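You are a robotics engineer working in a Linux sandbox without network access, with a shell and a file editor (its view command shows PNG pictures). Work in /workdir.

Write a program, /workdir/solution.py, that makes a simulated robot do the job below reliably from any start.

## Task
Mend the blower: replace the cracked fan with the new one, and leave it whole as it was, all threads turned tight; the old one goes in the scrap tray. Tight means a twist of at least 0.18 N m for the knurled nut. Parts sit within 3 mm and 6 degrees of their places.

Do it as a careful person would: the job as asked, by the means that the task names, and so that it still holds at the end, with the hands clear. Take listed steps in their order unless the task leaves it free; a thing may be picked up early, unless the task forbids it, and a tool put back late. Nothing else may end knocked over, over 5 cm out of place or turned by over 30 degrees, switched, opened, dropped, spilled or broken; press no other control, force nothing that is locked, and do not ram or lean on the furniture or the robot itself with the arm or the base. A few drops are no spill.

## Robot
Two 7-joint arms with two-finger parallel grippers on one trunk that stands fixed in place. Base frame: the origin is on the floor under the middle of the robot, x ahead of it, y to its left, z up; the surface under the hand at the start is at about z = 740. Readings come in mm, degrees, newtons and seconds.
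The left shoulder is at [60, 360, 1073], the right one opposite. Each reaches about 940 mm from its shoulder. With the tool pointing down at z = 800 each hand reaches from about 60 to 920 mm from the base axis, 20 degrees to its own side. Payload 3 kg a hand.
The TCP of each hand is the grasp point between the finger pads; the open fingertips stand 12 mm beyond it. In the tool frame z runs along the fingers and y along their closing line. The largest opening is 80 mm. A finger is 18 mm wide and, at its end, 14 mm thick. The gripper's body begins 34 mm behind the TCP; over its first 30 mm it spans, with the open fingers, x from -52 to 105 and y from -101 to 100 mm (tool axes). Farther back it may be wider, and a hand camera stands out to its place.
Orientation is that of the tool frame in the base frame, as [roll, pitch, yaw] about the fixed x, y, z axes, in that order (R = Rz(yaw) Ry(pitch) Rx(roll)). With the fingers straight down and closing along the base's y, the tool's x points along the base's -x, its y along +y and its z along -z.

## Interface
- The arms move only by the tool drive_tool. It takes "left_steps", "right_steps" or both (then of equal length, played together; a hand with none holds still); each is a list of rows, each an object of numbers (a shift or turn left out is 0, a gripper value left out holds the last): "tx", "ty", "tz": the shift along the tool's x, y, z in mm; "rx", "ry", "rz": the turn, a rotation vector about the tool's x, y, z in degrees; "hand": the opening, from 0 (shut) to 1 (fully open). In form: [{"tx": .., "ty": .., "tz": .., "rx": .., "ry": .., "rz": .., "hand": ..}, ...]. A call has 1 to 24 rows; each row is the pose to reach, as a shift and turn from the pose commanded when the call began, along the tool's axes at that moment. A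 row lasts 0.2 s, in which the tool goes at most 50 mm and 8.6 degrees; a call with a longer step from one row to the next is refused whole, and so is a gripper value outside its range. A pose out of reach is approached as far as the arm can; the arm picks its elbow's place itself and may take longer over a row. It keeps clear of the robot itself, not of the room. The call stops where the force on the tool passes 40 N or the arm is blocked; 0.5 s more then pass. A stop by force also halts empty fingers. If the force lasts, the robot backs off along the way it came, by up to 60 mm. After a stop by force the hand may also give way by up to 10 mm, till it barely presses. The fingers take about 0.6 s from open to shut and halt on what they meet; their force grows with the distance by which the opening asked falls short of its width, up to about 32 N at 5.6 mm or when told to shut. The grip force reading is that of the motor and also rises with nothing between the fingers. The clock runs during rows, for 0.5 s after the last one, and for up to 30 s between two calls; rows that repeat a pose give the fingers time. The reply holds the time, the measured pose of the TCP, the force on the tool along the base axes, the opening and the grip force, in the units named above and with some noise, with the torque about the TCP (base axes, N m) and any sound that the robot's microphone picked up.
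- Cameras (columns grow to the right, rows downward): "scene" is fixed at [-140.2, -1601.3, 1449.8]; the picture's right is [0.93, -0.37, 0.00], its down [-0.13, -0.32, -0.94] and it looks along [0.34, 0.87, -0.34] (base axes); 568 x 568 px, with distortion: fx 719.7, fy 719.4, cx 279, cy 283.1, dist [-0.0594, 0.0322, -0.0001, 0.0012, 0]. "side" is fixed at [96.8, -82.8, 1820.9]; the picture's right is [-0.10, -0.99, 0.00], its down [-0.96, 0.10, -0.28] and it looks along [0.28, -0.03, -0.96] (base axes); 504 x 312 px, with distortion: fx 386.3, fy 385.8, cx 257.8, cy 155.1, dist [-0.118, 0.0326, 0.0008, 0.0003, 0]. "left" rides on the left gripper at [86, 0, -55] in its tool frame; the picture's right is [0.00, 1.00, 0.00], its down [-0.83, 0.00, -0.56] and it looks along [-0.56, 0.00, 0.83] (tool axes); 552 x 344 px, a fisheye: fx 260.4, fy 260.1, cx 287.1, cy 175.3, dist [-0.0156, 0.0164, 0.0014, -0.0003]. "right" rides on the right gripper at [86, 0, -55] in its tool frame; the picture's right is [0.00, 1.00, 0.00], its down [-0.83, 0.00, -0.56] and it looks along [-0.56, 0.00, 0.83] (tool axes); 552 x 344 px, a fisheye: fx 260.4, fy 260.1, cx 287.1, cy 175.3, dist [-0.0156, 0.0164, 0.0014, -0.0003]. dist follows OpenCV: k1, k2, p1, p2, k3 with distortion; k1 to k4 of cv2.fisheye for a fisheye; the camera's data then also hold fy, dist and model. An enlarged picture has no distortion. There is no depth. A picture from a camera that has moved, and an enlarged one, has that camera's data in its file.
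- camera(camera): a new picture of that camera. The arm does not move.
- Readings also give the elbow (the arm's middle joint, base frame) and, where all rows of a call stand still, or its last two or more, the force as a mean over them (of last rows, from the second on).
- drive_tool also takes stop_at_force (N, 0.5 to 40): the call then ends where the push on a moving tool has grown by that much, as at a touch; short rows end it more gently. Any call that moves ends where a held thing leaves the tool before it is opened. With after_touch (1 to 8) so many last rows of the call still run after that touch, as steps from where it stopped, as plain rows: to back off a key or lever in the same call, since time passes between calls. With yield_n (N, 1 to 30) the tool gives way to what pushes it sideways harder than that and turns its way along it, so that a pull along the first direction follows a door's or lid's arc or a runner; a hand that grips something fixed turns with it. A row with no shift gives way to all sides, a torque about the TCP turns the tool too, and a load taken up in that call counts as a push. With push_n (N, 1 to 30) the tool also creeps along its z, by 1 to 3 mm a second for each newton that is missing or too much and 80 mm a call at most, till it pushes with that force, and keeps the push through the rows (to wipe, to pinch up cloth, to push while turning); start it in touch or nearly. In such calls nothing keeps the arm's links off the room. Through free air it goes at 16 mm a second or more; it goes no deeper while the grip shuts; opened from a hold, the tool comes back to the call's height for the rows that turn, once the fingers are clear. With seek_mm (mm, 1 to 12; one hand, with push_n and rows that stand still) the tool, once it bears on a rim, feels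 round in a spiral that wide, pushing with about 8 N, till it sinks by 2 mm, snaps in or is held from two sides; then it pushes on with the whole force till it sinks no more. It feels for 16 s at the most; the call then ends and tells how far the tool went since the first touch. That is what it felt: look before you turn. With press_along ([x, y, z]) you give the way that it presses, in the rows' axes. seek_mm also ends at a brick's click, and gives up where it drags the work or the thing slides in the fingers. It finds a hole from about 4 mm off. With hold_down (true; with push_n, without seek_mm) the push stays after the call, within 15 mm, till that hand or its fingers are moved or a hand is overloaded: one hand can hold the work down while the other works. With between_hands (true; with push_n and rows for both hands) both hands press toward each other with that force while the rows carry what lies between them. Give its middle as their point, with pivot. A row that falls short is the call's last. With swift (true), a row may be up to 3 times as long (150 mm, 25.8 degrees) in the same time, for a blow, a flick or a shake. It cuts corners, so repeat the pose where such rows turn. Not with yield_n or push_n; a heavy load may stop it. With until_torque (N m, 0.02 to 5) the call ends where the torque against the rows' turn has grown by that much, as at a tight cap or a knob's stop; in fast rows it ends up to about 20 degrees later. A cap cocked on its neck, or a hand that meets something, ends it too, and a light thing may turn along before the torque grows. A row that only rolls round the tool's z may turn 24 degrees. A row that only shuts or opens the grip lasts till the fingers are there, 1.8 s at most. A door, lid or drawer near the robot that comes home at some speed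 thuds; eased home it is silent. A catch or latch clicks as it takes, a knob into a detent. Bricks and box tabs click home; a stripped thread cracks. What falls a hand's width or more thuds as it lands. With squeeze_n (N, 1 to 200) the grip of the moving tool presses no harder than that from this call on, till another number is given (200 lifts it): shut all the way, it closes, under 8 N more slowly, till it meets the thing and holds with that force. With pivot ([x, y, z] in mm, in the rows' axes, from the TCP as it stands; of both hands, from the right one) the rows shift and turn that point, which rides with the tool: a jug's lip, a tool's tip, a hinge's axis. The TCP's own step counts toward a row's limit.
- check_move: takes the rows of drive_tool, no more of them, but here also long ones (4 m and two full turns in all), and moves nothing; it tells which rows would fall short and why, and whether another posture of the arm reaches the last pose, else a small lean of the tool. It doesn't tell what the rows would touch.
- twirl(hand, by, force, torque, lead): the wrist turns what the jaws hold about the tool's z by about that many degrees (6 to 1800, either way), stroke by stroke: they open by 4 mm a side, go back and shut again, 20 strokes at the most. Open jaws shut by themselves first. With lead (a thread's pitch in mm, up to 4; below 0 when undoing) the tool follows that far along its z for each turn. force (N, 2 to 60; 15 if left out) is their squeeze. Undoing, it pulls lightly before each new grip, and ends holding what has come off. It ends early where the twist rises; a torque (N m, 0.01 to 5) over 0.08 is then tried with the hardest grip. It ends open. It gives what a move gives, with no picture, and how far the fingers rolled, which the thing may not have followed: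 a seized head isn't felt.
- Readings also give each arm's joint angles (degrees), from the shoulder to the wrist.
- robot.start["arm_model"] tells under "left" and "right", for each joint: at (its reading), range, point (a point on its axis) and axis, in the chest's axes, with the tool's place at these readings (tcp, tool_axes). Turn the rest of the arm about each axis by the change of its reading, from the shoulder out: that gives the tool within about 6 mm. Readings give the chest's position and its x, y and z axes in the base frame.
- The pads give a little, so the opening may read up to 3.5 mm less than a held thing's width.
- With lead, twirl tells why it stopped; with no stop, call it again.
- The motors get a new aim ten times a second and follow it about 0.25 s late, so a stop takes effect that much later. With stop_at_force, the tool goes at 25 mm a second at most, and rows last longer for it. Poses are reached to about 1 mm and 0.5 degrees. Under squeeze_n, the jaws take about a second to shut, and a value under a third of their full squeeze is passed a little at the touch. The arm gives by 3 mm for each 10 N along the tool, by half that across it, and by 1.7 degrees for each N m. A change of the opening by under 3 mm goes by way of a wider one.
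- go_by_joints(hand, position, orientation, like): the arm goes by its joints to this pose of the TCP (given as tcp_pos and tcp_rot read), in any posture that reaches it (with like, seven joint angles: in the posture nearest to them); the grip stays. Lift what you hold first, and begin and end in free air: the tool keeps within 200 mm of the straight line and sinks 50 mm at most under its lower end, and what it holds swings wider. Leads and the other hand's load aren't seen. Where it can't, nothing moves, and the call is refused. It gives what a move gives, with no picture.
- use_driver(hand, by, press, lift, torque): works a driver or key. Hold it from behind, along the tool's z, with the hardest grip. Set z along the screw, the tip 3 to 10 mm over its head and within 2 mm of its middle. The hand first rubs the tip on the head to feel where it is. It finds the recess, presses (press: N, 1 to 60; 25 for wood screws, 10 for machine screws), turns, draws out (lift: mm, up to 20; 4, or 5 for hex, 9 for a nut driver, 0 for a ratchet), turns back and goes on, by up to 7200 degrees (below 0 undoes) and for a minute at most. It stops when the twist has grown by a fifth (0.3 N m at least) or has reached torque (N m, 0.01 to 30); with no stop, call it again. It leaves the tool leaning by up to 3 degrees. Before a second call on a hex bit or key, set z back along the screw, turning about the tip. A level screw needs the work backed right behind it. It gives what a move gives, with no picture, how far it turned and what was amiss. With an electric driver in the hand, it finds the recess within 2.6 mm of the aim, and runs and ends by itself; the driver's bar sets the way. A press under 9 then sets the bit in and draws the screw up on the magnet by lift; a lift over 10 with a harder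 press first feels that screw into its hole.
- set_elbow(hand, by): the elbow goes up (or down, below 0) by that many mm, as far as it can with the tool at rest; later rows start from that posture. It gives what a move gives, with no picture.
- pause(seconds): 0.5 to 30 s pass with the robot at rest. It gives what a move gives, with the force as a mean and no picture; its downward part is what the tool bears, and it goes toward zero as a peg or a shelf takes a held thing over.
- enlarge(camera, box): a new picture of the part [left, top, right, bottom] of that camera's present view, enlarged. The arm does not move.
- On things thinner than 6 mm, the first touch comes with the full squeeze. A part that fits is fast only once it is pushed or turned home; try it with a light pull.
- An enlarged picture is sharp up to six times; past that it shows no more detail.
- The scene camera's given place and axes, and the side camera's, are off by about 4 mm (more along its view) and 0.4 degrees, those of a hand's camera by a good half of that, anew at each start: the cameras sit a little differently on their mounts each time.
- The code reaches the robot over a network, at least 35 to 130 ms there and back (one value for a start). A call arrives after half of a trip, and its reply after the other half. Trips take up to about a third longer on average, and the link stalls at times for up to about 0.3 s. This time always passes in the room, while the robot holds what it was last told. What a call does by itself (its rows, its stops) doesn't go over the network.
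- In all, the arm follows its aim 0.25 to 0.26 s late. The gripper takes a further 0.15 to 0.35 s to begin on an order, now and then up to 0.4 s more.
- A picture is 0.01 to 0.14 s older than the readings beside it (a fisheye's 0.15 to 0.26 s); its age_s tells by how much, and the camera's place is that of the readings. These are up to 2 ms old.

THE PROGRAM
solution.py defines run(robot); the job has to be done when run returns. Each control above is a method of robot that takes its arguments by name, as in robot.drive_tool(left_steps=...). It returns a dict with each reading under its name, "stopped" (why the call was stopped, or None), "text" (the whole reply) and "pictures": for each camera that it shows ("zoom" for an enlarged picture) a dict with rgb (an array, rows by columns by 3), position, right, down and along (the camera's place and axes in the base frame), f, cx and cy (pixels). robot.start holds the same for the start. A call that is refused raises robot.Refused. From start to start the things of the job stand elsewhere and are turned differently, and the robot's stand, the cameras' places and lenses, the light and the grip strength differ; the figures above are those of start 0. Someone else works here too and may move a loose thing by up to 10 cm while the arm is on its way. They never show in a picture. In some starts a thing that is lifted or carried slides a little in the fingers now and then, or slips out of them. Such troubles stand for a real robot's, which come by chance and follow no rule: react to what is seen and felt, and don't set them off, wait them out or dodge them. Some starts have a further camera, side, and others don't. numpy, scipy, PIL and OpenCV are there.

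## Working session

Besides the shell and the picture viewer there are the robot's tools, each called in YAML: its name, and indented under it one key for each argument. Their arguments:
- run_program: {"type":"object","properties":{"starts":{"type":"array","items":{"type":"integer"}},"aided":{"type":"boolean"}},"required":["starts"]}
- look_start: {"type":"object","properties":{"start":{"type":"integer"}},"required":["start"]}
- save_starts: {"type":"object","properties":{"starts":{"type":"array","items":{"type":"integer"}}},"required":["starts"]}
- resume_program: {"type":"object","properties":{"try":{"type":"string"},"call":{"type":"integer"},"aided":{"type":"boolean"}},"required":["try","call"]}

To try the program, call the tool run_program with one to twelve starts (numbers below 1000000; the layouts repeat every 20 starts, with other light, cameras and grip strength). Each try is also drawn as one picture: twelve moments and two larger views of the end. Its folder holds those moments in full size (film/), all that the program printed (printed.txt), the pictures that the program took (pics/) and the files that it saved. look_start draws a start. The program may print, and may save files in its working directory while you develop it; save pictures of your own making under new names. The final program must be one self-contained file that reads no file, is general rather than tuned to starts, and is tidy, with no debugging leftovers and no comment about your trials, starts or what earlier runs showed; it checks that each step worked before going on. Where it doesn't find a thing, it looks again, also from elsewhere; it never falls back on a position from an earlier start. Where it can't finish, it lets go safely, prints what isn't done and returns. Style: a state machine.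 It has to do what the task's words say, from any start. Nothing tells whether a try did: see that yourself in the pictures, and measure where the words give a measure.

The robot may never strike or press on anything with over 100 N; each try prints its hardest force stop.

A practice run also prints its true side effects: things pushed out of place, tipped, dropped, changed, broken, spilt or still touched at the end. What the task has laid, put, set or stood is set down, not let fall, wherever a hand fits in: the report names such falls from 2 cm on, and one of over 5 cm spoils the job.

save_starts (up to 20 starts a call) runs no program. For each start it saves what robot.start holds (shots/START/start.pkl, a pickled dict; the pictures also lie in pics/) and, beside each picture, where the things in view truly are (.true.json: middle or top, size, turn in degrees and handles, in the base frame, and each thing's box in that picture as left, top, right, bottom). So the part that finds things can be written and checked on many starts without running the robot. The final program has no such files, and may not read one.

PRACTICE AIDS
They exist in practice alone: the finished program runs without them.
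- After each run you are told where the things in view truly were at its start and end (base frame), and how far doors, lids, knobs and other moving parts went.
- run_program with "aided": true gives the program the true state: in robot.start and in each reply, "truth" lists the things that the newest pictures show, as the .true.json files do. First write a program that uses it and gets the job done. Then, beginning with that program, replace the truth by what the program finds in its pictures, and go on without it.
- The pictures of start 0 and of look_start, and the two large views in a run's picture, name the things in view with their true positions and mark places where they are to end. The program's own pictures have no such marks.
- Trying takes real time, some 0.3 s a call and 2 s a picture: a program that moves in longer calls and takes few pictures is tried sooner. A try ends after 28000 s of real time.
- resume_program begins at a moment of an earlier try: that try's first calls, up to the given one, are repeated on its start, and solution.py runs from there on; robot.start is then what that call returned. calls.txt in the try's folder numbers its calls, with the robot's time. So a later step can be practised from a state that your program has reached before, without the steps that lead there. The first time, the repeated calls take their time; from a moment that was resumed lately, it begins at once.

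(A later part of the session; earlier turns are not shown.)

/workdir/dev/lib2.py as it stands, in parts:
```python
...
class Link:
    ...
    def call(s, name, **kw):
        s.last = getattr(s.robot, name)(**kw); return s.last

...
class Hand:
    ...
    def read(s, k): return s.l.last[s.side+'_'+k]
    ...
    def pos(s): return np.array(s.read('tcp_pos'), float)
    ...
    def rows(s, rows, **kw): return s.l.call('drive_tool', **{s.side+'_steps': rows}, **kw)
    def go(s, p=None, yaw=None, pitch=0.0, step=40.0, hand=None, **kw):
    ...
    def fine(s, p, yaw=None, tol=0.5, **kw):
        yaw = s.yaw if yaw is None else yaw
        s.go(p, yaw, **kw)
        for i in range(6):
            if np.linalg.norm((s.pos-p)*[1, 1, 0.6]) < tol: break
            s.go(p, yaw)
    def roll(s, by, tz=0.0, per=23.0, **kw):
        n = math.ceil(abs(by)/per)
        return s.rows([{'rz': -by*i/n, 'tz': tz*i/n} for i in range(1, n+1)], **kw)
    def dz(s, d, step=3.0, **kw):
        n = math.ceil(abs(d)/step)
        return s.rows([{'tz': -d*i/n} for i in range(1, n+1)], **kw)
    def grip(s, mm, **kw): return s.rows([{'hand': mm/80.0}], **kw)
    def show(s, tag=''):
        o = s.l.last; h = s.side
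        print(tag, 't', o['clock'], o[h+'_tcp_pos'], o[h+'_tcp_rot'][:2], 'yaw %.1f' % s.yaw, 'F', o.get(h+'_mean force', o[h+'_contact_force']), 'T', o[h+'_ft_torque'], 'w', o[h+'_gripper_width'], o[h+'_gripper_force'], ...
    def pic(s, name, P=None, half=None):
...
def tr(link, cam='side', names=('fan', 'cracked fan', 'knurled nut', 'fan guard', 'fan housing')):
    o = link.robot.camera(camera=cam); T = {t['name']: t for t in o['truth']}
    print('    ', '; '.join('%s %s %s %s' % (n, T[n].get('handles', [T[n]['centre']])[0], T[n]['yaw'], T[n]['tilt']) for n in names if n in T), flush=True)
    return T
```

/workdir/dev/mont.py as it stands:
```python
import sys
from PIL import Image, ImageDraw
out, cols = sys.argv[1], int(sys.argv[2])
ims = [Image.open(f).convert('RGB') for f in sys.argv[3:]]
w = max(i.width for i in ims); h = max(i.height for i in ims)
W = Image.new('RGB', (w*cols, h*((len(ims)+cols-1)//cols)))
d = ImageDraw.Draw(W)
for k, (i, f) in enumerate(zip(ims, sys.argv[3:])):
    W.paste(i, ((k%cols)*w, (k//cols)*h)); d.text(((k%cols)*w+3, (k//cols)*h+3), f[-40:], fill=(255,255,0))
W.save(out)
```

resume_program:
  try: "008_start0"
  call: 211
  aided: true

```text
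start 0: the program crashed; ended at 345 s after 75 calls; force stops 0; side effects: fu nut is still touched; picture: runs/009_start0/film.png
truly, at the start (base frame, mm): fan housing middle [418.0, -18.0, 796.0], turned -91.0 degrees; fan middle [405.0, 229.0, 758.0], turned -69.0 degrees; knurled nut middle [418.0, -18.0, 839.0], turned -91.0 degrees; fan guard middle [418.0, -18.0, 858.0], turned -91.0 degrees; cracked fan middle [413.0, -20.0, 814.0], turned -91.0 degrees; scrap top [415.0, -377.0, 744.0], turned -110.0 degrees; leaflet middle [725.0, -114.0, 873.0], turned -78.0 degrees; scrap tray middle [415.0, -377.0, 755.0], turned -110.0 degrees
truly, at the end (base frame, mm): fan housing middle [416.0, -18.0, 796.0], turned -90.0 degrees; fan middle [411.0, -20.0, 814.0], turned -93.0 degrees; knurled nut middle [416.0, -18.0, 845.0], turned 125.0 degrees; fan guard middle [679.0, -520.0, 754.0], turned -90.0 degrees; cracked fan middle [412.0, -379.0, 762.0], turned -86.0 degrees; scrap top [415.0, -377.0, 744.0], turned -110.0 degrees; leaflet middle [725.0, -114.0, 873.0], turned -78.0 degrees; scrap tray middle [415.0, -377.0, 755.0], turned -110.0 degrees
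0] w 28.3 32.1 [150.0, -260.0] || 
over t 337.3 [416.3, -18.3, 861.7] [-180.0, 0.1] yaw 234.7 F [0.1, 0.1, -1.2] T [-0.01, 0.02, -0.02] w 28.3 32.2 [310.0, -60.0] || 
down t 339.6 [416.0, -17.6, 853.9] [-180.0, 0.0] yaw 234.7 F [1.8, 0.4, 0.7] T [0.02, -0.01, 0.01] w 28.3 31.9 [350.0, -60.0] || stopped in row 6 (right hand): the force on the tool changed by as much as was asked; the commanded pose now lies on the row's line, as far along as the tool got
     fan [416.0, -18.0, 825.0] -93.0 0; cracked fan [417.0, -377.0, 773.0] -86.0 0; knurled nut [416.0, -18.0, 846.0] 55.0 0; fan guard [679.0, -520.0, 754.0] -90.0 0; fan housing [416.0, -18.0, 796.0] -90.0 0
turn t 343.7 [415.5, -17.7, 852.7] [-179.9, 0.1] yaw -55.7 F [-3.9, -0.5, 2.2] T [0.01, 0.0, -0.03] w 28.3 32.2 [60.0, -350.0] || 
     fan [416.0, -18.0, 825.0] -93.0 0; cracked fan [417.0, -377.0, 773.0] -86.0 0; knurled nut [416.0, -18.0, 845.0] 125.0 0; fan guard [679.0, -520.0, 754.0] -90.0 0; fan housing [416.0, -18.0, 796.0] -90.0 0
pull t 345.1 [415.3, -17.9, 852.7] [-179.9, 0.1] yaw -55.4 F [-0.2, -0.8, 0.4] T [0.01, -0.01, -0.02] w 28.3 31.7 [60.0, -350.0] || stopped in row 4 (right hand): the force on the tool changed by as much as was asked; the commanded pose now lies on the row's line, as far along as the tool got
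Traceback (most recent call last):
  File "solution.py", line 124, in run
    h.dz(4, 1, stop_at_force=4); h.show('pull'); h.dz(z-h.pos[2])
                                                 ~~~~^^^^^^^^^^^^
  File "solution.py", line 66, in dz
    return s.rows([{'tz': -d*i/n} for i in range(1, n+1)], **kw)
           ~~~~~~^^^^^^^^^^^^^^^^^^^^^^^^^^^^^^^^^^^^^^^^^^^^^^^
  File "solution.py", line 40, in rows
    def rows(s, rows, **kw): return s.l.call('drive_tool', **{s.side+'_steps': rows}, **kw)
                                    ~~~~~~~~^^^^^^^^^^^^^^^^^^^^^^^^^^^^^^^^^^^^^^^^^^^^^^^
  File "solution.py", line 17, in call
    s.last = getattr(s.robot, name)(**kw); return s.last
             ~~~~~~~~~~~~~~~~~~~~~~^^^^^^
Refused: the rows must be a list of 1 to 24 entries
```

```bash
cd /workdir/runs/009_start0; cut -c1-330 printed.txt; tail -3 calls.txt; python3 ../../dev/mont.py /workdir/pics/m.png 3 topz.png topzz.png fanoblz.png fanoblzz.png fangripz.png fanheldz.png fanheld.png fanonz.png nutheldz.png
```

```text
grip t 271.8 [407.8, 232.7, 775.4] [-179.9, 0.1] yaw -0.1 F [-0.27, 0.03, -0.07] T [0.01, -0.01, 0.02] w 40.2 31.7 [280.0, -150.0] || 
over t 281.5 [417.1, -18.8, 883.9] [180.0, 0.3] yaw -21.4 F [-0.2, 0.0, -0.3] T [0.0, -0.04, 0.0] w 40.2 31.8 [230.0, -130.0] || 
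     fan [418.0, -19.0, 878.0] -91.0 0; cracked fan [417.0, -377.0, 773.0] -86.0 0; knurled nut [571.0, -264.0, 747.0] -179.0 0; fan guard [679.0, -520.0, 754.0] -90.0 0; fan housing [417.0, -18.0, 796.0] -90.0 0
down t 284.2 [416.5, -17.7, 866.2] [180.0, 0.3] yaw -21.3 F [-0.1, 0.8, -0.3] T [-0.03, -0.02, -0.01] w 40.2 32.4 [230.0, -130.0] || stopped in row 8 (left hand): the force on the tool changed by as much as was asked; the commanded pose now lies on the row's line, as far along as the tool got
     fan [417.0, -18.0, 860.0] -91.0 0; cracked fan [417.0, -377.0, 773.0] -86.0 0; knurled nut [571.0, -264.0, 747.0] -179.0 0; fan guard [679.0, -520.0, 754.0] -90.0 0; fan housing [417.0, -18.0, 796.0] -90.0 0
seek t 305.0 [416.8, -17.1, 831.2] [179.9, 0.2] yaw -20.2 F [-0.85, -0.8, 5.91] T [-0.02, 0.01, 0.01] w 39.5 31.6 [220.0, -140.0] || 
     fan [417.0, -17.0, 825.0] -91.0 0; cracked fan [417.0, -377.0, 773.0] -86.0 0; knurled nut [571.0, -264.0, 747.0] -179.0 0; fan guard [679.0, -520.0, 754.0] -90.0 0; fan housing [416.0, -17.0, 796.0] -90.0 0
down t 306.0 [416.8, -17.0, 831.2] [179.9, 0.3] yaw -20.8 F [0.3, -0.8, 2.0] T [-0.02, -0.03, 0.02] w 39.5 32.0 [220.0, -140.0] || stopped in row 2 (left hand): the force on the tool changed by as much as was asked; the commanded pose now lies on the row's line, as far along as the tool got
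     fan [417.0, -17.0, 825.0] -92.0 0; cracked fan [417.0, -377.0, 773.0] -86.0 0; knurled nut [571.0, -264.0, 747.0] -179.0 0; fan guard [679.0, -520.0, 754.0] -90.0 0; fan housing [416.0, -17.0, 796.0] -90.0 0
     fan [417.0, -17.0, 825.0] -93.0 0; cracked fan [417.0, -377.0, 773.0] -86.0 0; knurled nut [571.0, -264.0, 747.0] -179.0 0; fan guard [679.0, -520.0, 754.0] -90.0 0; fan housing [416.0, -17.0, 796.0] -90.0 0
grip t 324.2 [570.3, -262.9, 754.3] [-179.7, 0.1] yaw -0.1 F [-0.12, 0.0, 0.11] T [0.0, -0.01, 0.0] w 28.3 32.1 [150.0, -260.0] || 
over t 337.3 [416.3, -18.3, 861.7] [-180.0, 0.1] yaw 234.7 F [0.1, 0.1, -1.2] T [-0.01, 0.02, -0.02] w 28.3 32.2 [310.0, -60.0] || 
down t 339.6 [416.0, -17.6, 853.9] [-180.0, 0.0] yaw 234.7 F [1.8, 0.4, 0.7] T [0.02, -0.01, 0.01] w 28.3 31.9 [350.0, -60.0] || stopped in row 6 (right hand): the force on the tool changed by as much as was asked; the commanded pose now lies on the row's line, as far along as the tool got
     fan [416.0, -18.0, 825.0] -93.0 0; cracked fan [417.0, -377.0, 773.0] -86.0 0; knurled nut [416.0, -18.0, 846.0] 55.0 0; fan guard [679.0, -520.0, 754.0] -90.0 0; fan housing [416.0, -18.0, 796.0] -90.0 0
turn t 343.7 [415.5, -17.7, 852.7] [-179.9, 0.1] yaw -55.7 F [-3.9, -0.5, 2.2] T [0.01, 0.0, -0.03] w 28.3 32.2 [60.0, -350.0] || 
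     fan [416.0, -18.0, 825.0] -93.0 0; cracked fan [417.0, -377.0, 773.0] -86.0 0; knurled nut [416.0, -18.0, 845.0] 125.0 0; fan guard [679.0, -520.0, 754.0] -90.0 0; fan housing [416.0, -18.0, 796.0] -90.0 0
pull t 345.1 [415.3, -17.9, 852.7] [-179.9, 0.1] yaw -55.4 F [-0.2, -0.8, 0.4] T [0.01, -0.01, -0.02] w 28.3 31.7 [60.0, -350.0] || stopped in row 4 (right hand): the force on the tool changed by as much as was asked; the commanded pose now lies on the row's line, as far along as the tool got
Traceback (most recent call last):
  File "solution.py", line 124, in run
    h.dz(4, 1, stop_at_force=4); h.show('pull'); h.dz(z-h.pos[2])
                                                 ~~~~^^^^^^^^^^^^
  File "solution.py", line 66, in dz
    return s.rows([{'tz': -d*i/n} for i in range(1, n+1)], **kw)
           ~~~~~~^^^^^^^^^^^^^^^^^^^^^^^^^^^^^^^^^^^^^^^^^^^^^^^
  File "solution.py", line 40, in rows
    def rows(s, rows, **kw): return s.l.call('drive_tool', **{s.side+'_steps': rows}, **kw)
                                    ~~~~~~~~^^^^^^^^^^^^^^^^^^^^^^^^^^^^^^^^^^^^^^^^^^^^^^^
  File "solution.py", line 17, in call
    s.last = getattr(s.robot, name)(**kw); return s.last
             ~~~~~~~~~~~~~~~~~~~~~~^^^^^^
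Refused: the rows must be a list of 1 to 24 entries
283 343.7 s drive_tool
284 343.7 s camera
285 345.1 s drive_tool
```

View /workdir/pics/m.png

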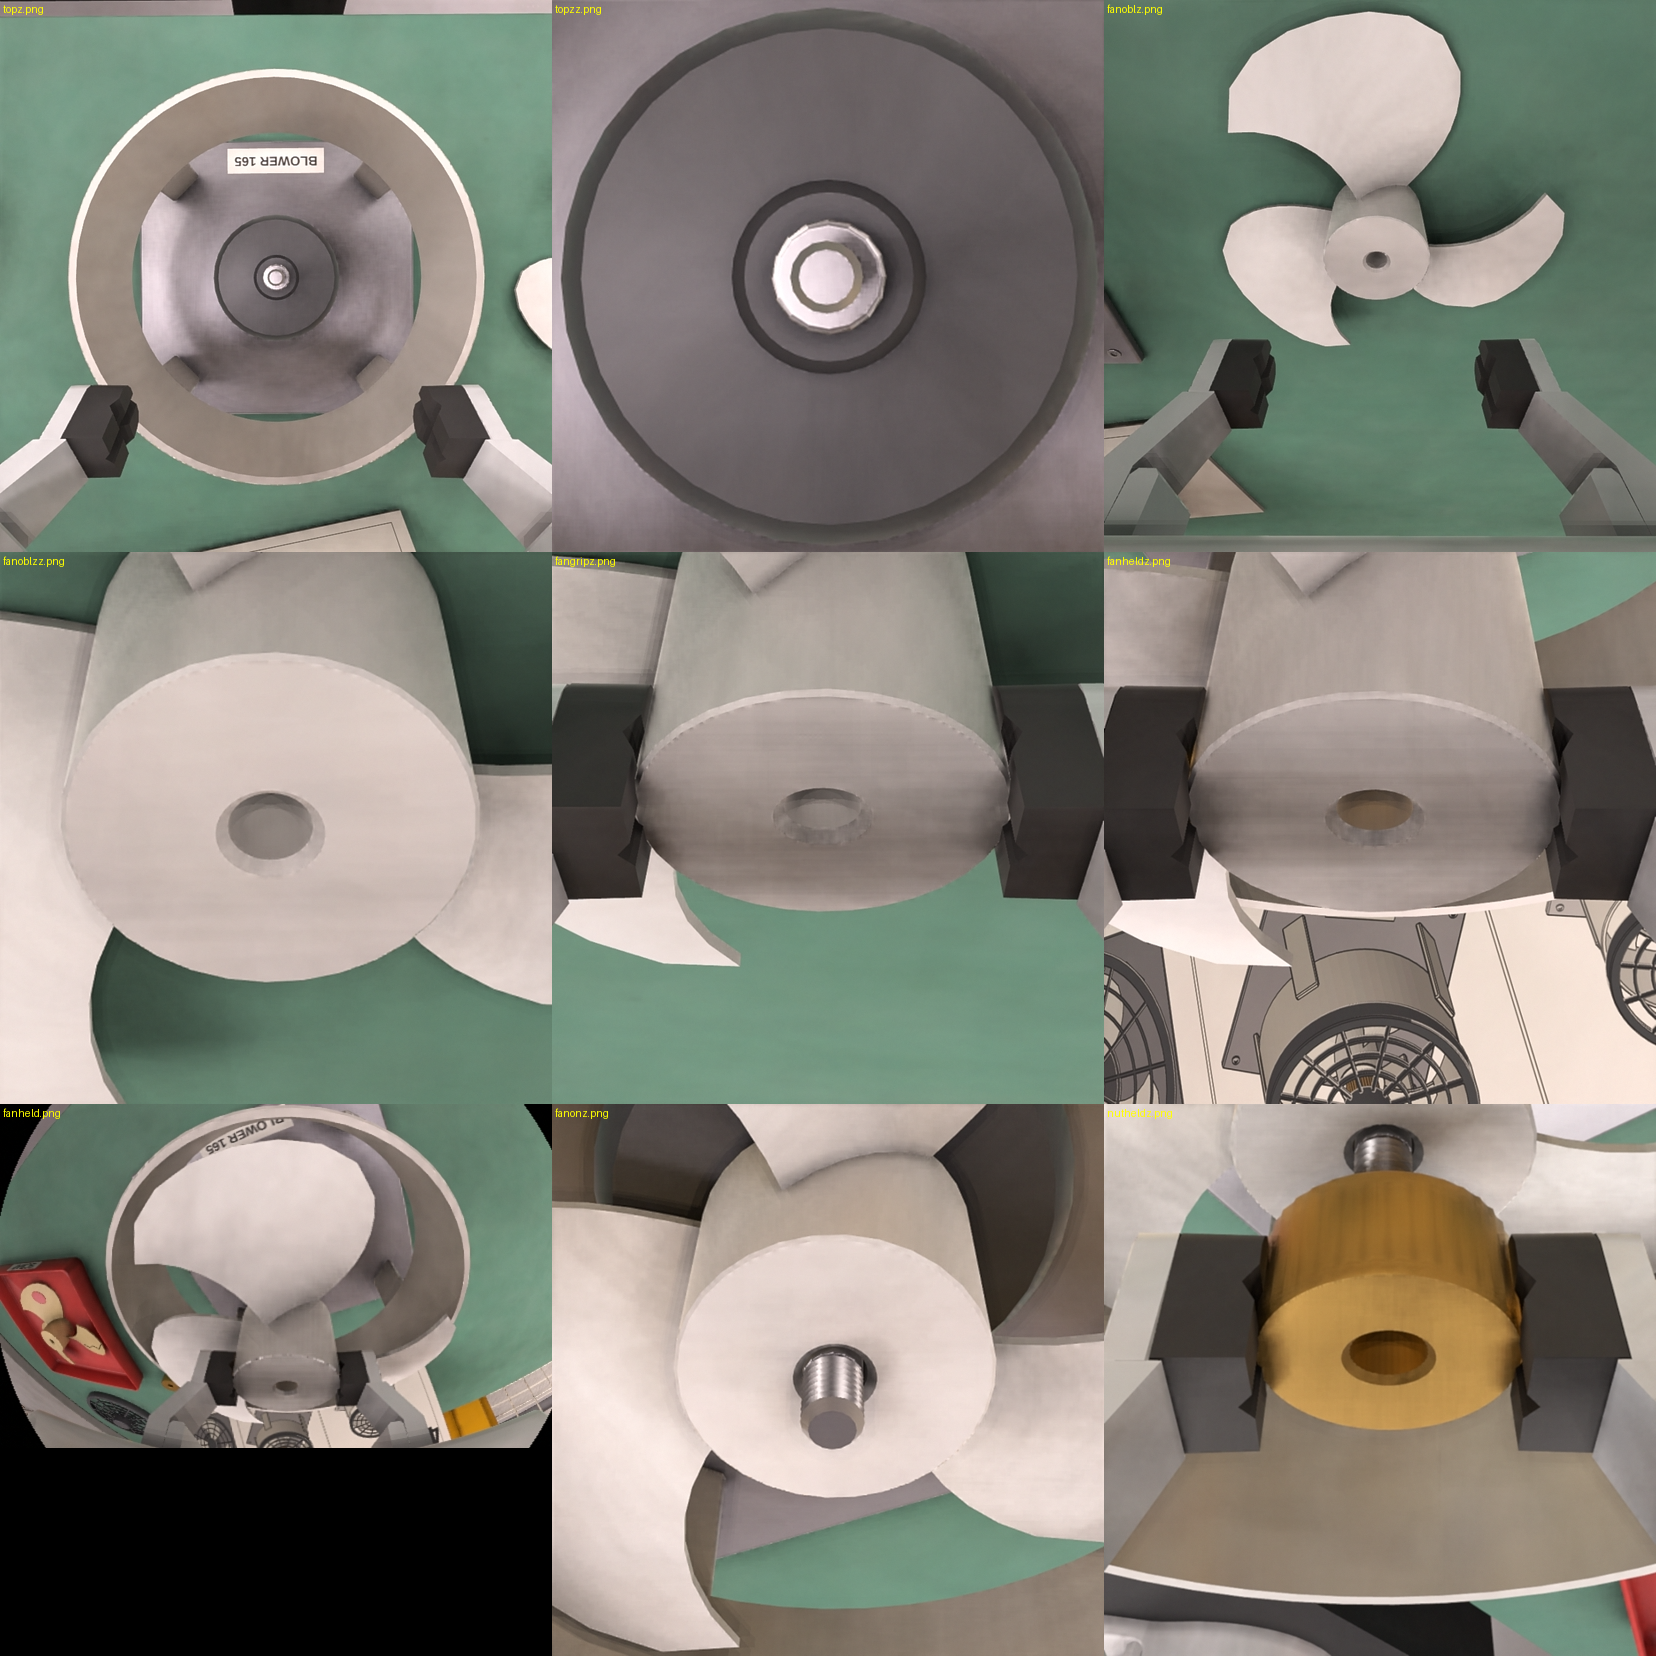

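```bash
cd /workdir; sed -i 's/n = math.ceil(abs(d)\/step)/n = max(1, math.ceil(abs(d)\/step))/; s/n = math.ceil(abs(by)\/per)/n = max(1, math.ceil(abs(by)\/per))/' dev/lib2.py; cat > dev/e8.py <<'EOF'
def run(robot):
    l = Link(robot); h = Hand(l, 'right')
    H = np.array([416., -18, 0]); z = h.pos[2]
    for i in range(12):
        h.grip(40); h.roll(235-h.yaw); h.fine(H+Z*z, 235, tol=0.9); h.grip(0)
        h.rows([{'rz': 290*k/13, 'tz': k/13} for k in range(1, 14)], until_torque=0.12); h.show('turn')
        z -= (235-h.yaw)/290
        if l.last['stopped']: break
    tr(l, 'right')
    if h.yaw < 30:
        h.grip(40); h.roll(200-h.yaw); h.fine(H+Z*z, 200, tol=0.9); h.grip(0)
    for i in range(25):
        h.rows([{'rz': 2}]); h.show('step')
        if i % 4 == 3: tr(l, 'right')
        if abs(h.read('ft_torque')[2]) > 0.42: break
    l.call('pause', seconds=2); h.show('pause')
    h.grip(45); h.show('open'); tr(l, 'right')
    h.dz(60, 20); h.roll(-h.yaw); h.pic('nuton', H+Z*840, 60)
    G = np.array([679.3, -520, 0])
    h.go([480, -400, 920], 0, hand=0.75); h.go(G+Z*830); h.pic('guardobl', G+Z*760, [150, 50]); h.fine(G+Z*767.5, 0, step=15); h.grip(0); h.show('grip')
    h.pic('guardgrip', h.pos, 70)
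    h.dz(60, 20); h.go([480, -400, 920]); h.go(H+Z*900); h.fine(H+Z*885); h.pic('guardover', H+Z*856, 170)
    h.dz(-20, 2, stop_at_force=3); h.show('touch'); tr(l, 'right')
    for i in range(12):
        h.rows([{'tz': 1}, {'tz': 1}, {'tz': 1}]); h.show('press')
        if 'heard' in l.last or h.read('contact_force')[2] > 28: break
    tr(l, 'right')
    h.dz(4, 1, stop_at_force=4); h.show('pull')
    h.grip(60); h.dz(60, 20); tr(l, 'right'); h.pic('end', H+Z*856, 170)
EOF
cat dev/lib2.py dev/e8.py > solution.py
```

```text
(no output)
```

resume_program:
  try: "009_start0"
  call: 285
  aided: true

```text
start 0: the program ran to its end; ended at 469 s after 104 calls; force stops 0; side effects: none; picture: runs/010_start0/film.png
truly, at the start (base frame, mm): fan housing middle [418.0, -18.0, 796.0], turned -91.0 degrees; fan middle [405.0, 229.0, 758.0], turned -69.0 degrees; knurled nut middle [418.0, -18.0, 839.0], turned -91.0 degrees; fan guard middle [418.0, -18.0, 858.0], turned -91.0 degrees; cracked fan middle [413.0, -20.0, 814.0], turned -91.0 degrees; scrap top [415.0, -377.0, 744.0], turned -110.0 degrees; leaflet middle [725.0, -114.0, 873.0], turned -78.0 degrees; scrap tray middle [415.0, -377.0, 755.0], turned -110.0 degrees
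truly, at the end (base frame, mm): fan housing middle [416.0, -18.0, 796.0], turned -92.0 degrees; fan middle [412.0, -20.0, 814.0], turned -94.0 degrees; knurled nut middle [416.0, -18.0, 839.0], turned 34.0 degrees; fan guard middle [416.0, -18.0, 858.0], turned -90.0 degrees; cracked fan middle [412.0, -379.0, 762.0], turned -86.0 degrees; scrap top [415.0, -377.0, 744.0], turned -110.0 degrees; leaflet middle [725.0, -114.0, 873.0], turned -78.0 degrees; scrap tray middle [415.0, -377.0, 755.0], turned -110.0 degrees
he tool changed by as much as was asked; the commanded pose now lies on the row's line, as far along as the tool got
     fan [416.0, -18.0, 825.0] -94.0 0; cracked fan [417.0, -377.0, 773.0] -86.0 0; knurled nut [416.0, -19.0, 839.0] 34.0 0; fan guard [416.0, -19.0, 858.0] -90.0 0; fan housing [416.0, -19.0, 796.0] -92.0 0
press t 451.6 [416.4, -18.5, 870.1] [-179.9, 0.3] yaw 0.3 F [-3.44, 0.17, -0.01] T [-0.25, -0.04, -0.18] w 42.1 31.4 [70.0, -290.0] || 
press t 452.8 [416.4, -18.5, 870.1] [-179.9, 0.4] yaw 0.3 F [-1.16, -0.81, 2.5] T [-0.27, -0.11, -0.03] w 42.1 32.2 [70.0, -290.0] || 
press t 453.9 [416.4, -18.4, 870.1] [-179.9, 0.4] yaw 0.3 F [-3.22, -4.7, 8.31] T [-0.23, -0.11, -0.13] w 42.1 31.5 [70.0, -290.0] || 
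press t 455.1 [416.4, -18.4, 870.1] [-179.9, 0.4] yaw 0.3 F [-1.9, -2.16, 7.49] T [0.15, 0.14, 0.02] w 42.1 32.3 [70.0, -290.0] || 
press t 456.2 [416.4, -18.4, 870.1] [-179.9, 0.4] yaw 0.3 F [-2.62, -2.42, 9.87] T [-0.24, -0.08, -0.06] w 42.1 31.8 [70.0, -290.0] || 
press t 457.4 [416.4, -18.4, 870.1] [-179.9, 0.5] yaw 0.3 F [-0.98, -4.06, 11.73] T [0.07, 0.12, 0.17] w 42.1 32.2 [70.0, -290.0] || 
press t 458.5 [416.4, -18.4, 870.1] [-179.9, 0.6] yaw 0.3 F [-1.58, -4.67, 14.37] T [-0.23, -0.07, -0.14] w 42.1 31.9 [80.0, -290.0] || 
press t 459.6 [416.5, -18.4, 870.1] [-179.9, 0.5] yaw 0.3 F [-5.98, -7.34, 18.15] T [-0.01, 0.03, 0.08] w 42.1 32.2 [80.0, -290.0] || 
press t 460.8 [416.5, -18.3, 870.1] [-179.9, 0.5] yaw 0.3 F [-6.67, -8.46, 20.16] T [-0.22, 0.02, -0.07] w 42.1 32.2 [80.0, -290.0] || 
press t 461.9 [416.5, -18.3, 870.1] [-179.9, 0.5] yaw 0.3 F [-6.75, -7.94, 20.24] T [-0.18, -0.06, -0.08] w 42.1 31.7 [80.0, -290.0] || 
press t 463.1 [416.5, -18.3, 870.1] [-179.9, 0.5] yaw 0.3 F [-7.16, -8.78, 22.49] T [-0.22, 0.02, 0.02] w 42.1 31.8 [80.0, -290.0] || 
press t 464.2 [416.5, -18.3, 870.1] [-179.9, 0.6] yaw 0.3 F [-4.75, -7.91, 26.05] T [-0.2, 0.07, -0.01] w 42.1 31.6 [80.0, -290.0] || 
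     fan [416.0, -18.0, 825.0] -94.0 0; cracked fan [417.0, -377.0, 773.0] -86.0 0; knurled nut [416.0, -18.0, 839.0] 34.0 0; fan guard [416.0, -18.0, 858.0] -90.0 0; fan housing [416.0, -18.0, 796.0] -92.0 0
pull t 465.6 [416.5, -18.2, 870.0] [-179.9, 0.6] yaw 0.3 F [-1.8, -5.1, 14.8] T [-0.33, -0.08, -0.14] w 42.1 31.7 [80.0, -290.0] || 
     fan [416.0, -18.0, 825.0] -94.0 0; cracked fan [417.0, -377.0, 773.0] -86.0 0; knurled nut [416.0, -18.0, 839.0] 34.0 0; fan guard [416.0, -18.0, 858.0] -90.0 0; fan housing [416.0, -18.0, 796.0] -92.0 0
```

```bash
cd /workdir/runs/010_start0; cut -c1-330 printed.txt; tail -3 calls.txt; python3 ../../dev/mont.py /workdir/pics/m.png 3 nutonz.png guardoblz.png guardoblzz.png guardgripz.png guardoverz.png endz.png
```

```text
turn t 352.2 [416.0, -18.3, 852.6] [-180.0, -0.1] yaw -55.2 F [3.8, -0.5, 0.6] T [-0.05, -0.03, 0.0] w 28.4 32.5 [60.0, -350.0] || 
turn t 364.3 [415.3, -17.3, 851.1] [-179.8, 0.2] yaw -54.9 F [-2.0, 0.9, 0.0] T [-0.02, -0.03, -0.03] w 28.1 32.4 [60.0, -350.0] || 
turn t 373.7 [416.1, -17.9, 850.3] [-179.9, 0.0] yaw -55.4 F [-3.4, -1.4, 4.9] T [-0.02, 0.04, -0.05] w 28.3 31.7 [60.0, -350.0] || 
turn t 385.8 [416.2, -17.5, 848.9] [-180.0, -0.3] yaw -55.0 F [-0.5, 1.8, 0.7] T [0.01, 0.03, 0.01] w 28.2 32.2 [60.0, -350.0] || 
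turn t 395.4 [416.4, -18.1, 848.3] [-180.0, 0.2] yaw -55.5 F [0.0, 0.6, 0.2] T [-0.04, 0.03, -0.03] w 28.3 31.8 [60.0, -350.0] || 
turn t 408.5 [416.3, -18.4, 847.1] [179.8, 0.1] yaw -55.1 F [3.1, -0.2, -0.4] T [-0.01, -0.01, 0.01] w 28.1 32.1 [60.0, -350.0] || 
turn t 416.7 [416.3, -18.2, 846.2] [179.9, 0.1] yaw 78.3 F [-0.6, 1.5, 1.4] T [0.08, -0.13, -0.16] w 28.3 32.1 [160.0, -210.0] || stopped in row 9 (right hand): the torque grew by the amount asked; the commanded pose is now the measured one
     fan [417.0, -18.0, 825.0] -94.0 0; cracked fan [417.0, -377.0, 773.0] -86.0 0; knurled nut [416.0, -18.0, 839.0] 41.0 0; fan guard [679.0, -520.0, 754.0] -90.0 0; fan housing [416.0, -18.0, 796.0] -92.0 0
step t 417.5 [416.4, -18.5, 846.2] [180.0, 0.2] yaw 77.2 F [2.0, 4.1, 0.9] T [-0.04, 0.13, 0.24] w 28.3 31.9 [190.0, -220.0] || 
step t 418.2 [416.3, -18.6, 846.2] [-180.0, 0.2] yaw 75.3 F [0.3, 0.1, 1.0] T [-0.02, -0.07, 0.32] w 28.3 32.1 [190.0, -220.0] || 
step t 419.0 [416.4, -18.5, 846.2] [-180.0, 0.2] yaw 73.3 F [1.2, 0.6, -0.1] T [-0.09, -0.08, 0.17] w 28.3 31.8 [150.0, -220.0] || 
step t 419.7 [416.4, -18.4, 846.2] [180.0, 0.2] yaw 71.5 F [1.7, -0.1, 0.3] T [0.12, 0.0, 0.36] w 28.3 31.9 [150.0, -220.0] || 
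     fan [416.0, -18.0, 825.0] -94.0 0; cracked fan [417.0, -377.0, 773.0] -86.0 0; knurled nut [416.0, -18.0, 839.0] 36.0 0; fan guard [679.0, -520.0, 754.0] -90.0 0; fan housing [416.0, -18.0, 796.0] -92.0 0
step t 420.5 [416.4, -18.4, 846.2] [-180.0, 0.2] yaw 69.5 F [-0.4, -0.1, -0.1] T [0.13, 0.21, 0.45] w 28.3 31.6 [150.0, -220.0] || 
pause t 423.1 [416.4, -18.4, 846.1] [-180.0, 0.2] yaw 69.0 F [-0.04, -0.03, 0.56] T [0.19, 0.3, 0.21] w 28.3 32.3  || 
open t 424.0 [416.4, -18.4, 846.1] [180.0, 0.2] yaw 68.5 F [-0.02, 0.07, 0.36] T [0.01, -0.02, 0.0] w 45.2 0.1 [150.0, -220.0] || 
     fan [416.0, -18.0, 825.0] -94.0 0; cracked fan [417.0, -377.0, 773.0] -86.0 0; knurled nut [416.0, -18.0, 839.0] 34.0 0; fan guard [679.0, -520.0, 754.0] -90.0 0; fan housing [416.0, -18.0, 796.0] -92.0 0
grip t 438.9 [679.7, -519.8, 767.2] [-179.9, 0.0] yaw 0.3 F [-0.14, -0.07, 0.09] T [-0.09, 0.16, 0.01] w 42.1 32.5 [160.0, -220.0] || 
touch t 450.4 [416.4, -18.5, 870.1] [-179.9, 0.2] yaw 0.3 F [-1.8, -0.8, -0.4] T [-0.09, 0.06, -0.12] w 42.1 31.9 [70.0, -290.0] || heard: snap | stopped in row 9 (right hand): the force on the tool changed by as much as was asked; the commanded pose now lies on the row's line, as far along as the tool got
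     fan [416.0, -18.0, 825.0] -94.0 0; cracked fan [417.0, -377.0, 773.0] -86.0 0; knurled nut [416.0, -19.0, 839.0] 34.0 0; fan guard [416.0, -19.0, 858.0] -90.0 0; fan housing [416.0, -19.0, 796.0] -92.0 0
press t 451.6 [416.4, -18.5, 870.1] [-179.9, 0.3] yaw 0.3 F [-3.44, 0.17, -0.01] T [-0.25, -0.04, -0.18] w 42.1 31.4 [70.0, -290.0] || 
press t 452.8 [416.4, -18.5, 870.1] [-179.9, 0.4] yaw 0.3 F [-1.16, -0.81, 2.5] T [-0.27, -0.11, -0.03] w 42.1 32.2 [70.0, -290.0] || 
press t 453.9 [416.4, -18.4, 870.1] [-179.9, 0.4] yaw 0.3 F [-3.22, -4.7, 8.31] T [-0.23, -0.11, -0.13] w 42.1 31.5 [70.0, -290.0] || 
press t 455.1 [416.4, -18.4, 870.1] [-179.9, 0.4] yaw 0.3 F [-1.9, -2.16, 7.49] T [0.15, 0.14, 0.02] w 42.1 32.3 [70.0, -290.0] || 
press t 456.2 [416.4, -18.4, 870.1] [-179.9, 0.4] yaw 0.3 F [-2.62, -2.42, 9.87] T [-0.24, -0.08, -0.06] w 42.1 31.8 [70.0, -290.0] || 
press t 457.4 [416.4, -18.4, 870.1] [-179.9, 0.5] yaw 0.3 F [-0.98, -4.06, 11.73] T [0.07, 0.12, 0.17] w 42.1 32.2 [70.0, -290.0] || 
press t 458.5 [416.4, -18.4, 870.1] [-179.9, 0.6] yaw 0.3 F [-1.58, -4.67, 14.37] T [-0.23, -0.07, -0.14] w 42.1 31.9 [80.0, -290.0] || 
press t 459.6 [416.5, -18.4, 870.1] [-179.9, 0.5] yaw 0.3 F [-5.98, -7.34, 18.15] T [-0.01, 0.03, 0.08] w 42.1 32.2 [80.0, -290.0] || 
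press t 460.8 [416.5, -18.3, 870.1] [-179.9, 0.5] yaw 0.3 F [-6.67, -8.46, 20.16] T [-0.22, 0.02, -0.07] w 42.1 32.2 [80.0, -290.0] || 
press t 461.9 [416.5, -18.3, 870.1] [-179.9, 0.5] yaw 0.3 F [-6.75, -7.94, 20.24] T [-0.18, -0.06, -0.08] w 42.1 31.7 [80.0, -290.0] || 
press t 463.1 [416.5, -18.3, 870.1] [-179.9, 0.5] yaw 0.3 F [-7.16, -8.78, 22.49] T [-0.22, 0.02, 0.02] w 42.1 31.8 [80.0, -290.0] || 
press t 464.2 [416.5, -18.3, 870.1] [-179.9, 0.6] yaw 0.3 F [-4.75, -7.91, 26.05] T [-0.2, 0.07, -0.01] w 42.1 31.6 [80.0, -290.0] || 
     fan [416.0, -18.0, 825.0] -94.0 0; cracked fan [417.0, -377.0, 773.0] -86.0 0; knurled nut [416.0, -18.0, 839.0] 34.0 0; fan guard [416.0, -18.0, 858.0] -90.0 0; fan housing [416.0, -18.0, 796.0] -92.0 0
pull t 465.6 [416.5, -18.2, 870.0] [-179.9, 0.6] yaw 0.3 F [-1.8, -5.1, 14.8] T [-0.33, -0.08, -0.14] w 42.1 31.7 [80.0, -290.0] || 
     fan [416.0, -18.0, 825.0] -94.0 0; cracked fan [417.0, -377.0, 773.0] -86.0 0; knurled nut [416.0, -18.0, 839.0] 34.0 0; fan guard [416.0, -18.0, 858.0] -90.0 0; fan housing [416.0, -18.0, 796.0] -92.0 0
387 468.4 s camera
388 468.4 s camera
389 468.7 s enlarge
```

View /workdir/pics/m.png

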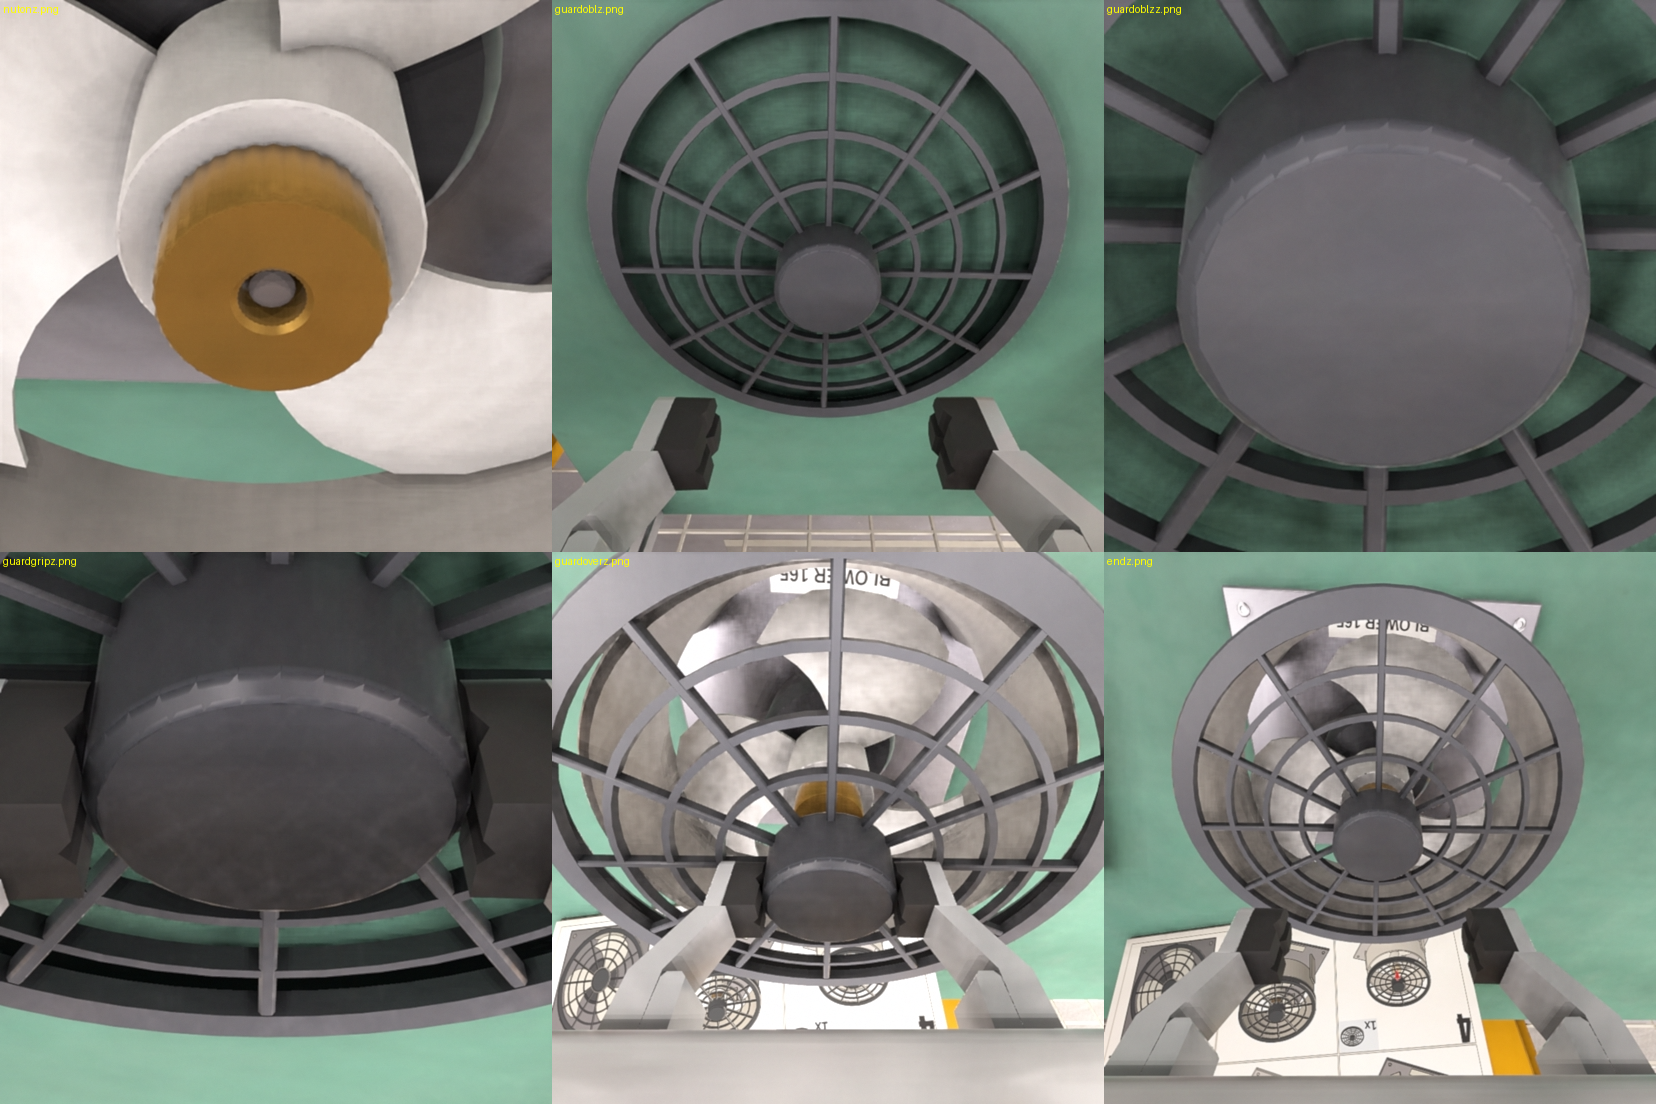

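```bash
cd /workdir; awk '$2>405 && $2<419' runs/010_start0/calls.txt; cat > dev/e9.py <<'EOF'
def run(robot):
    l = Link(robot); h = Hand(l, 'right')
    def mean(n=6):
        T = [h.read('ft_torque')[2]]
        for i in range(n-1):
            l.call('pause', seconds=0.5) if i == 0 else l.call('pause', seconds=0.5)
            T.append(h.read('ft_torque')[2])
        return T
    h.show('start')
    h.roll(-90, 0.3); h.show()
    h.rows([{'rz': 4*k} for k in range(1, 25)], until_torque=0.08); h.show('seat'); tr(l, 'right', ('knurled nut', 'fan', 'fan housing'))
    for i in range(22):
        h.rows([{'rz': 3}]); T = mean(4); print('yaw %.1f' % h.yaw, T, 'mean %.3f' % np.mean(T), l.last.get('heard', ''), h.read('mean force'))
        if i % 2: tr(l, 'right', ('knurled nut', 'fan', 'fan housing'))
    h.grip(40); h.grip(0)
    for i in range(14):
        h.rows([{'rz': -3}]); T = mean(3); print('yaw %.1f' % h.yaw, T, 'mean %.3f' % np.mean(T), l.last.get('heard', ''))
        if i % 2: tr(l, 'right', ('knurled nut', 'fan', 'fan housing'))
    l.call('twirl', hand='right', by=180, torque=0.3, lead=1.25, force=30); h.show('twirl'); tr(l, 'right', ('knurled nut', 'fan', 'fan housing'))
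EOF
cat dev/lib2.py dev/e9.py > solution.py
```

```text
327 405.3 s drive_tool
328 408.5 s drive_tool
329 409.4 s drive_tool
330 412.6 s drive_tool
331 413.3 s drive_tool
332 414.4 s drive_tool
333 416.7 s drive_tool
334 416.7 s camera
335 417.5 s drive_tool
336 418.2 s drive_tool
```

resume_program:
  try: "010_start0"
  call: 332
  aided: true

```text
start 0: the program ran to its end; ended at 565 s after 155 calls; force stops 0; side effects: none; picture: runs/011_start0/film.png
truly, at the start (base frame, mm): fan housing middle [418.0, -18.0, 796.0], turned -91.0 degrees; fan middle [405.0, 229.0, 758.0], turned -69.0 degrees; knurled nut middle [418.0, -18.0, 839.0], turned -91.0 degrees; fan guard middle [418.0, -18.0, 858.0], turned -91.0 degrees; cracked fan middle [413.0, -20.0, 814.0], turned -91.0 degrees; scrap top [415.0, -377.0, 744.0], turned -110.0 degrees; leaflet middle [725.0, -114.0, 873.0], turned -78.0 degrees; scrap tray middle [415.0, -377.0, 755.0], turned -110.0 degrees
truly, at the end (base frame, mm): fan housing middle [416.0, -18.0, 796.0], turned -96.0 degrees; fan middle [411.0, -20.0, 814.0], turned -98.0 degrees; knurled nut middle [416.0, -18.0, 839.0], turned 34.0 degrees; fan guard middle [679.0, -520.0, 754.0], turned -90.0 degrees; cracked fan middle [412.0, -379.0, 762.0], turned -86.0 degrees; scrap top [415.0, -377.0, 744.0], turned -110.0 degrees; leaflet middle [725.0, -114.0, 873.0], turned -78.0 degrees; scrap tray middle [415.0, -377.0, 755.0], turned -110.0 degrees
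17, 0.07, 0.01, 0.04] mean 0.072  [-0.17, -0.81, 2.7]
     knurled nut [416.0, -19.0, 839.0] 27.0 0; fan [416.0, -19.0, 825.0] -99.0 0; fan housing [416.0, -19.0, 796.0] -97.0 0
yaw 37.2 [0.12, -0.05, -0.03, -0.01] mean 0.007  [0.46, 0.31, 2.44]
yaw 34.0 [-0.01, -0.21, 0.0, -0.09] mean -0.077  [-0.49, 0.42, 2.88]
     knurled nut [416.0, -19.0, 839.0] 27.0 0; fan [416.0, -19.0, 825.0] -99.0 0; fan housing [416.0, -19.0, 796.0] -97.0 0
yaw 31.0 [-0.08, -0.14, -0.17, -0.28] mean -0.168  [0.15, -0.12, 3.15]
yaw 28.1 [0.11, -0.05, -0.22, -0.03] mean -0.048  [0.42, -0.55, 3.13]
     knurled nut [416.0, -19.0, 839.0] 27.0 0; fan [416.0, -19.0, 825.0] -99.0 0; fan housing [416.0, -19.0, 796.0] -97.0 0
yaw 30.6 [-0.45, -0.26, -0.27] mean -0.327 
yaw 33.8 [-0.34, -0.03, -0.29] mean -0.220 
     knurled nut [416.0, -19.0, 839.0] 33.0 0; fan [416.0, -19.0, 825.0] -99.0 0; fan housing [416.0, -19.0, 796.0] -97.0 0
yaw 36.9 [-0.19, -0.13, 0.04] mean -0.093 
yaw 39.9 [-0.18, -0.05, -0.06] mean -0.097 
     knurled nut [416.0, -18.0, 839.0] 39.0 0; fan [416.0, -18.0, 825.0] -99.0 0; fan housing [416.0, -18.0, 796.0] -96.0 0
yaw 42.9 [-0.08, -0.07, -0.07] mean -0.073 
yaw 45.8 [-0.08, 0.01, -0.07] mean -0.047 
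     knurled nut [416.0, -18.0, 839.0] 45.0 0; fan [416.0, -18.0, 825.0] -98.0 0; fan housing [416.0, -18.0, 796.0] -96.0 0
yaw 48.9 [-0.01, -0.07, 0.01] mean -0.023 
yaw 52.0 [-0.03, 0.03, 0.05] mean 0.017 
     knurled nut [416.0, -18.0, 839.0] 51.0 0; fan [416.0, -18.0, 825.0] -98.0 0; fan housing [416.0, -18.0, 796.0] -96.0 0
yaw 55.2 [-0.04, 0.02, 0.04] mean 0.007 
yaw 58.0 [0.01, -0.01, 0.04] mean 0.013 
     knurled nut [416.0, -18.0, 839.0] 57.0 0; fan [416.0, -18.0, 825.0] -98.0 0; fan housing [416.0, -18.0, 796.0] -96.0 0
yaw 61.1 [0.0, -0.01, 0.02] mean 0.003 
yaw 64.2 [-0.04, 0.01, -0.02] mean -0.017 
     knurled nut [416.0, -18.0, 839.0] 64.0 0; fan [416.0, -18.0, 825.0] -98.0 0; fan housing [416.0, -18.0, 796.0] -96.0 0
yaw 67.1 [0.01, 0.04, 0.0] mean 0.017 
yaw 70.1 [0.01, -0.04, -0.03] mean -0.020 
     knurled nut [416.0, -18.0, 839.0] 70.0 0; fan [416.0, -18.0, 825.0] -98.0 0; fan housing [416.0, -18.0, 796.0] -96.0 0
twirl t 565.1 [415.3, -18.5, 845.0] [-180.0, -0.2] yaw 93.5 F [0.14, 0.2, -0.05] T [0.0, 0.0, 0.0] w 44.7 0.0  || fingers rolled: 31.0 | strokes: 2 | stopped: the twist at the wrist rose to the torque asked for
     knurled nut [416.0, -18.0, 839.0] 34.0 0; fan [416.0, -18.0, 825.0] -98.0 0; fan housing [416.0, -18.0, 796.0] -96.0 0
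```

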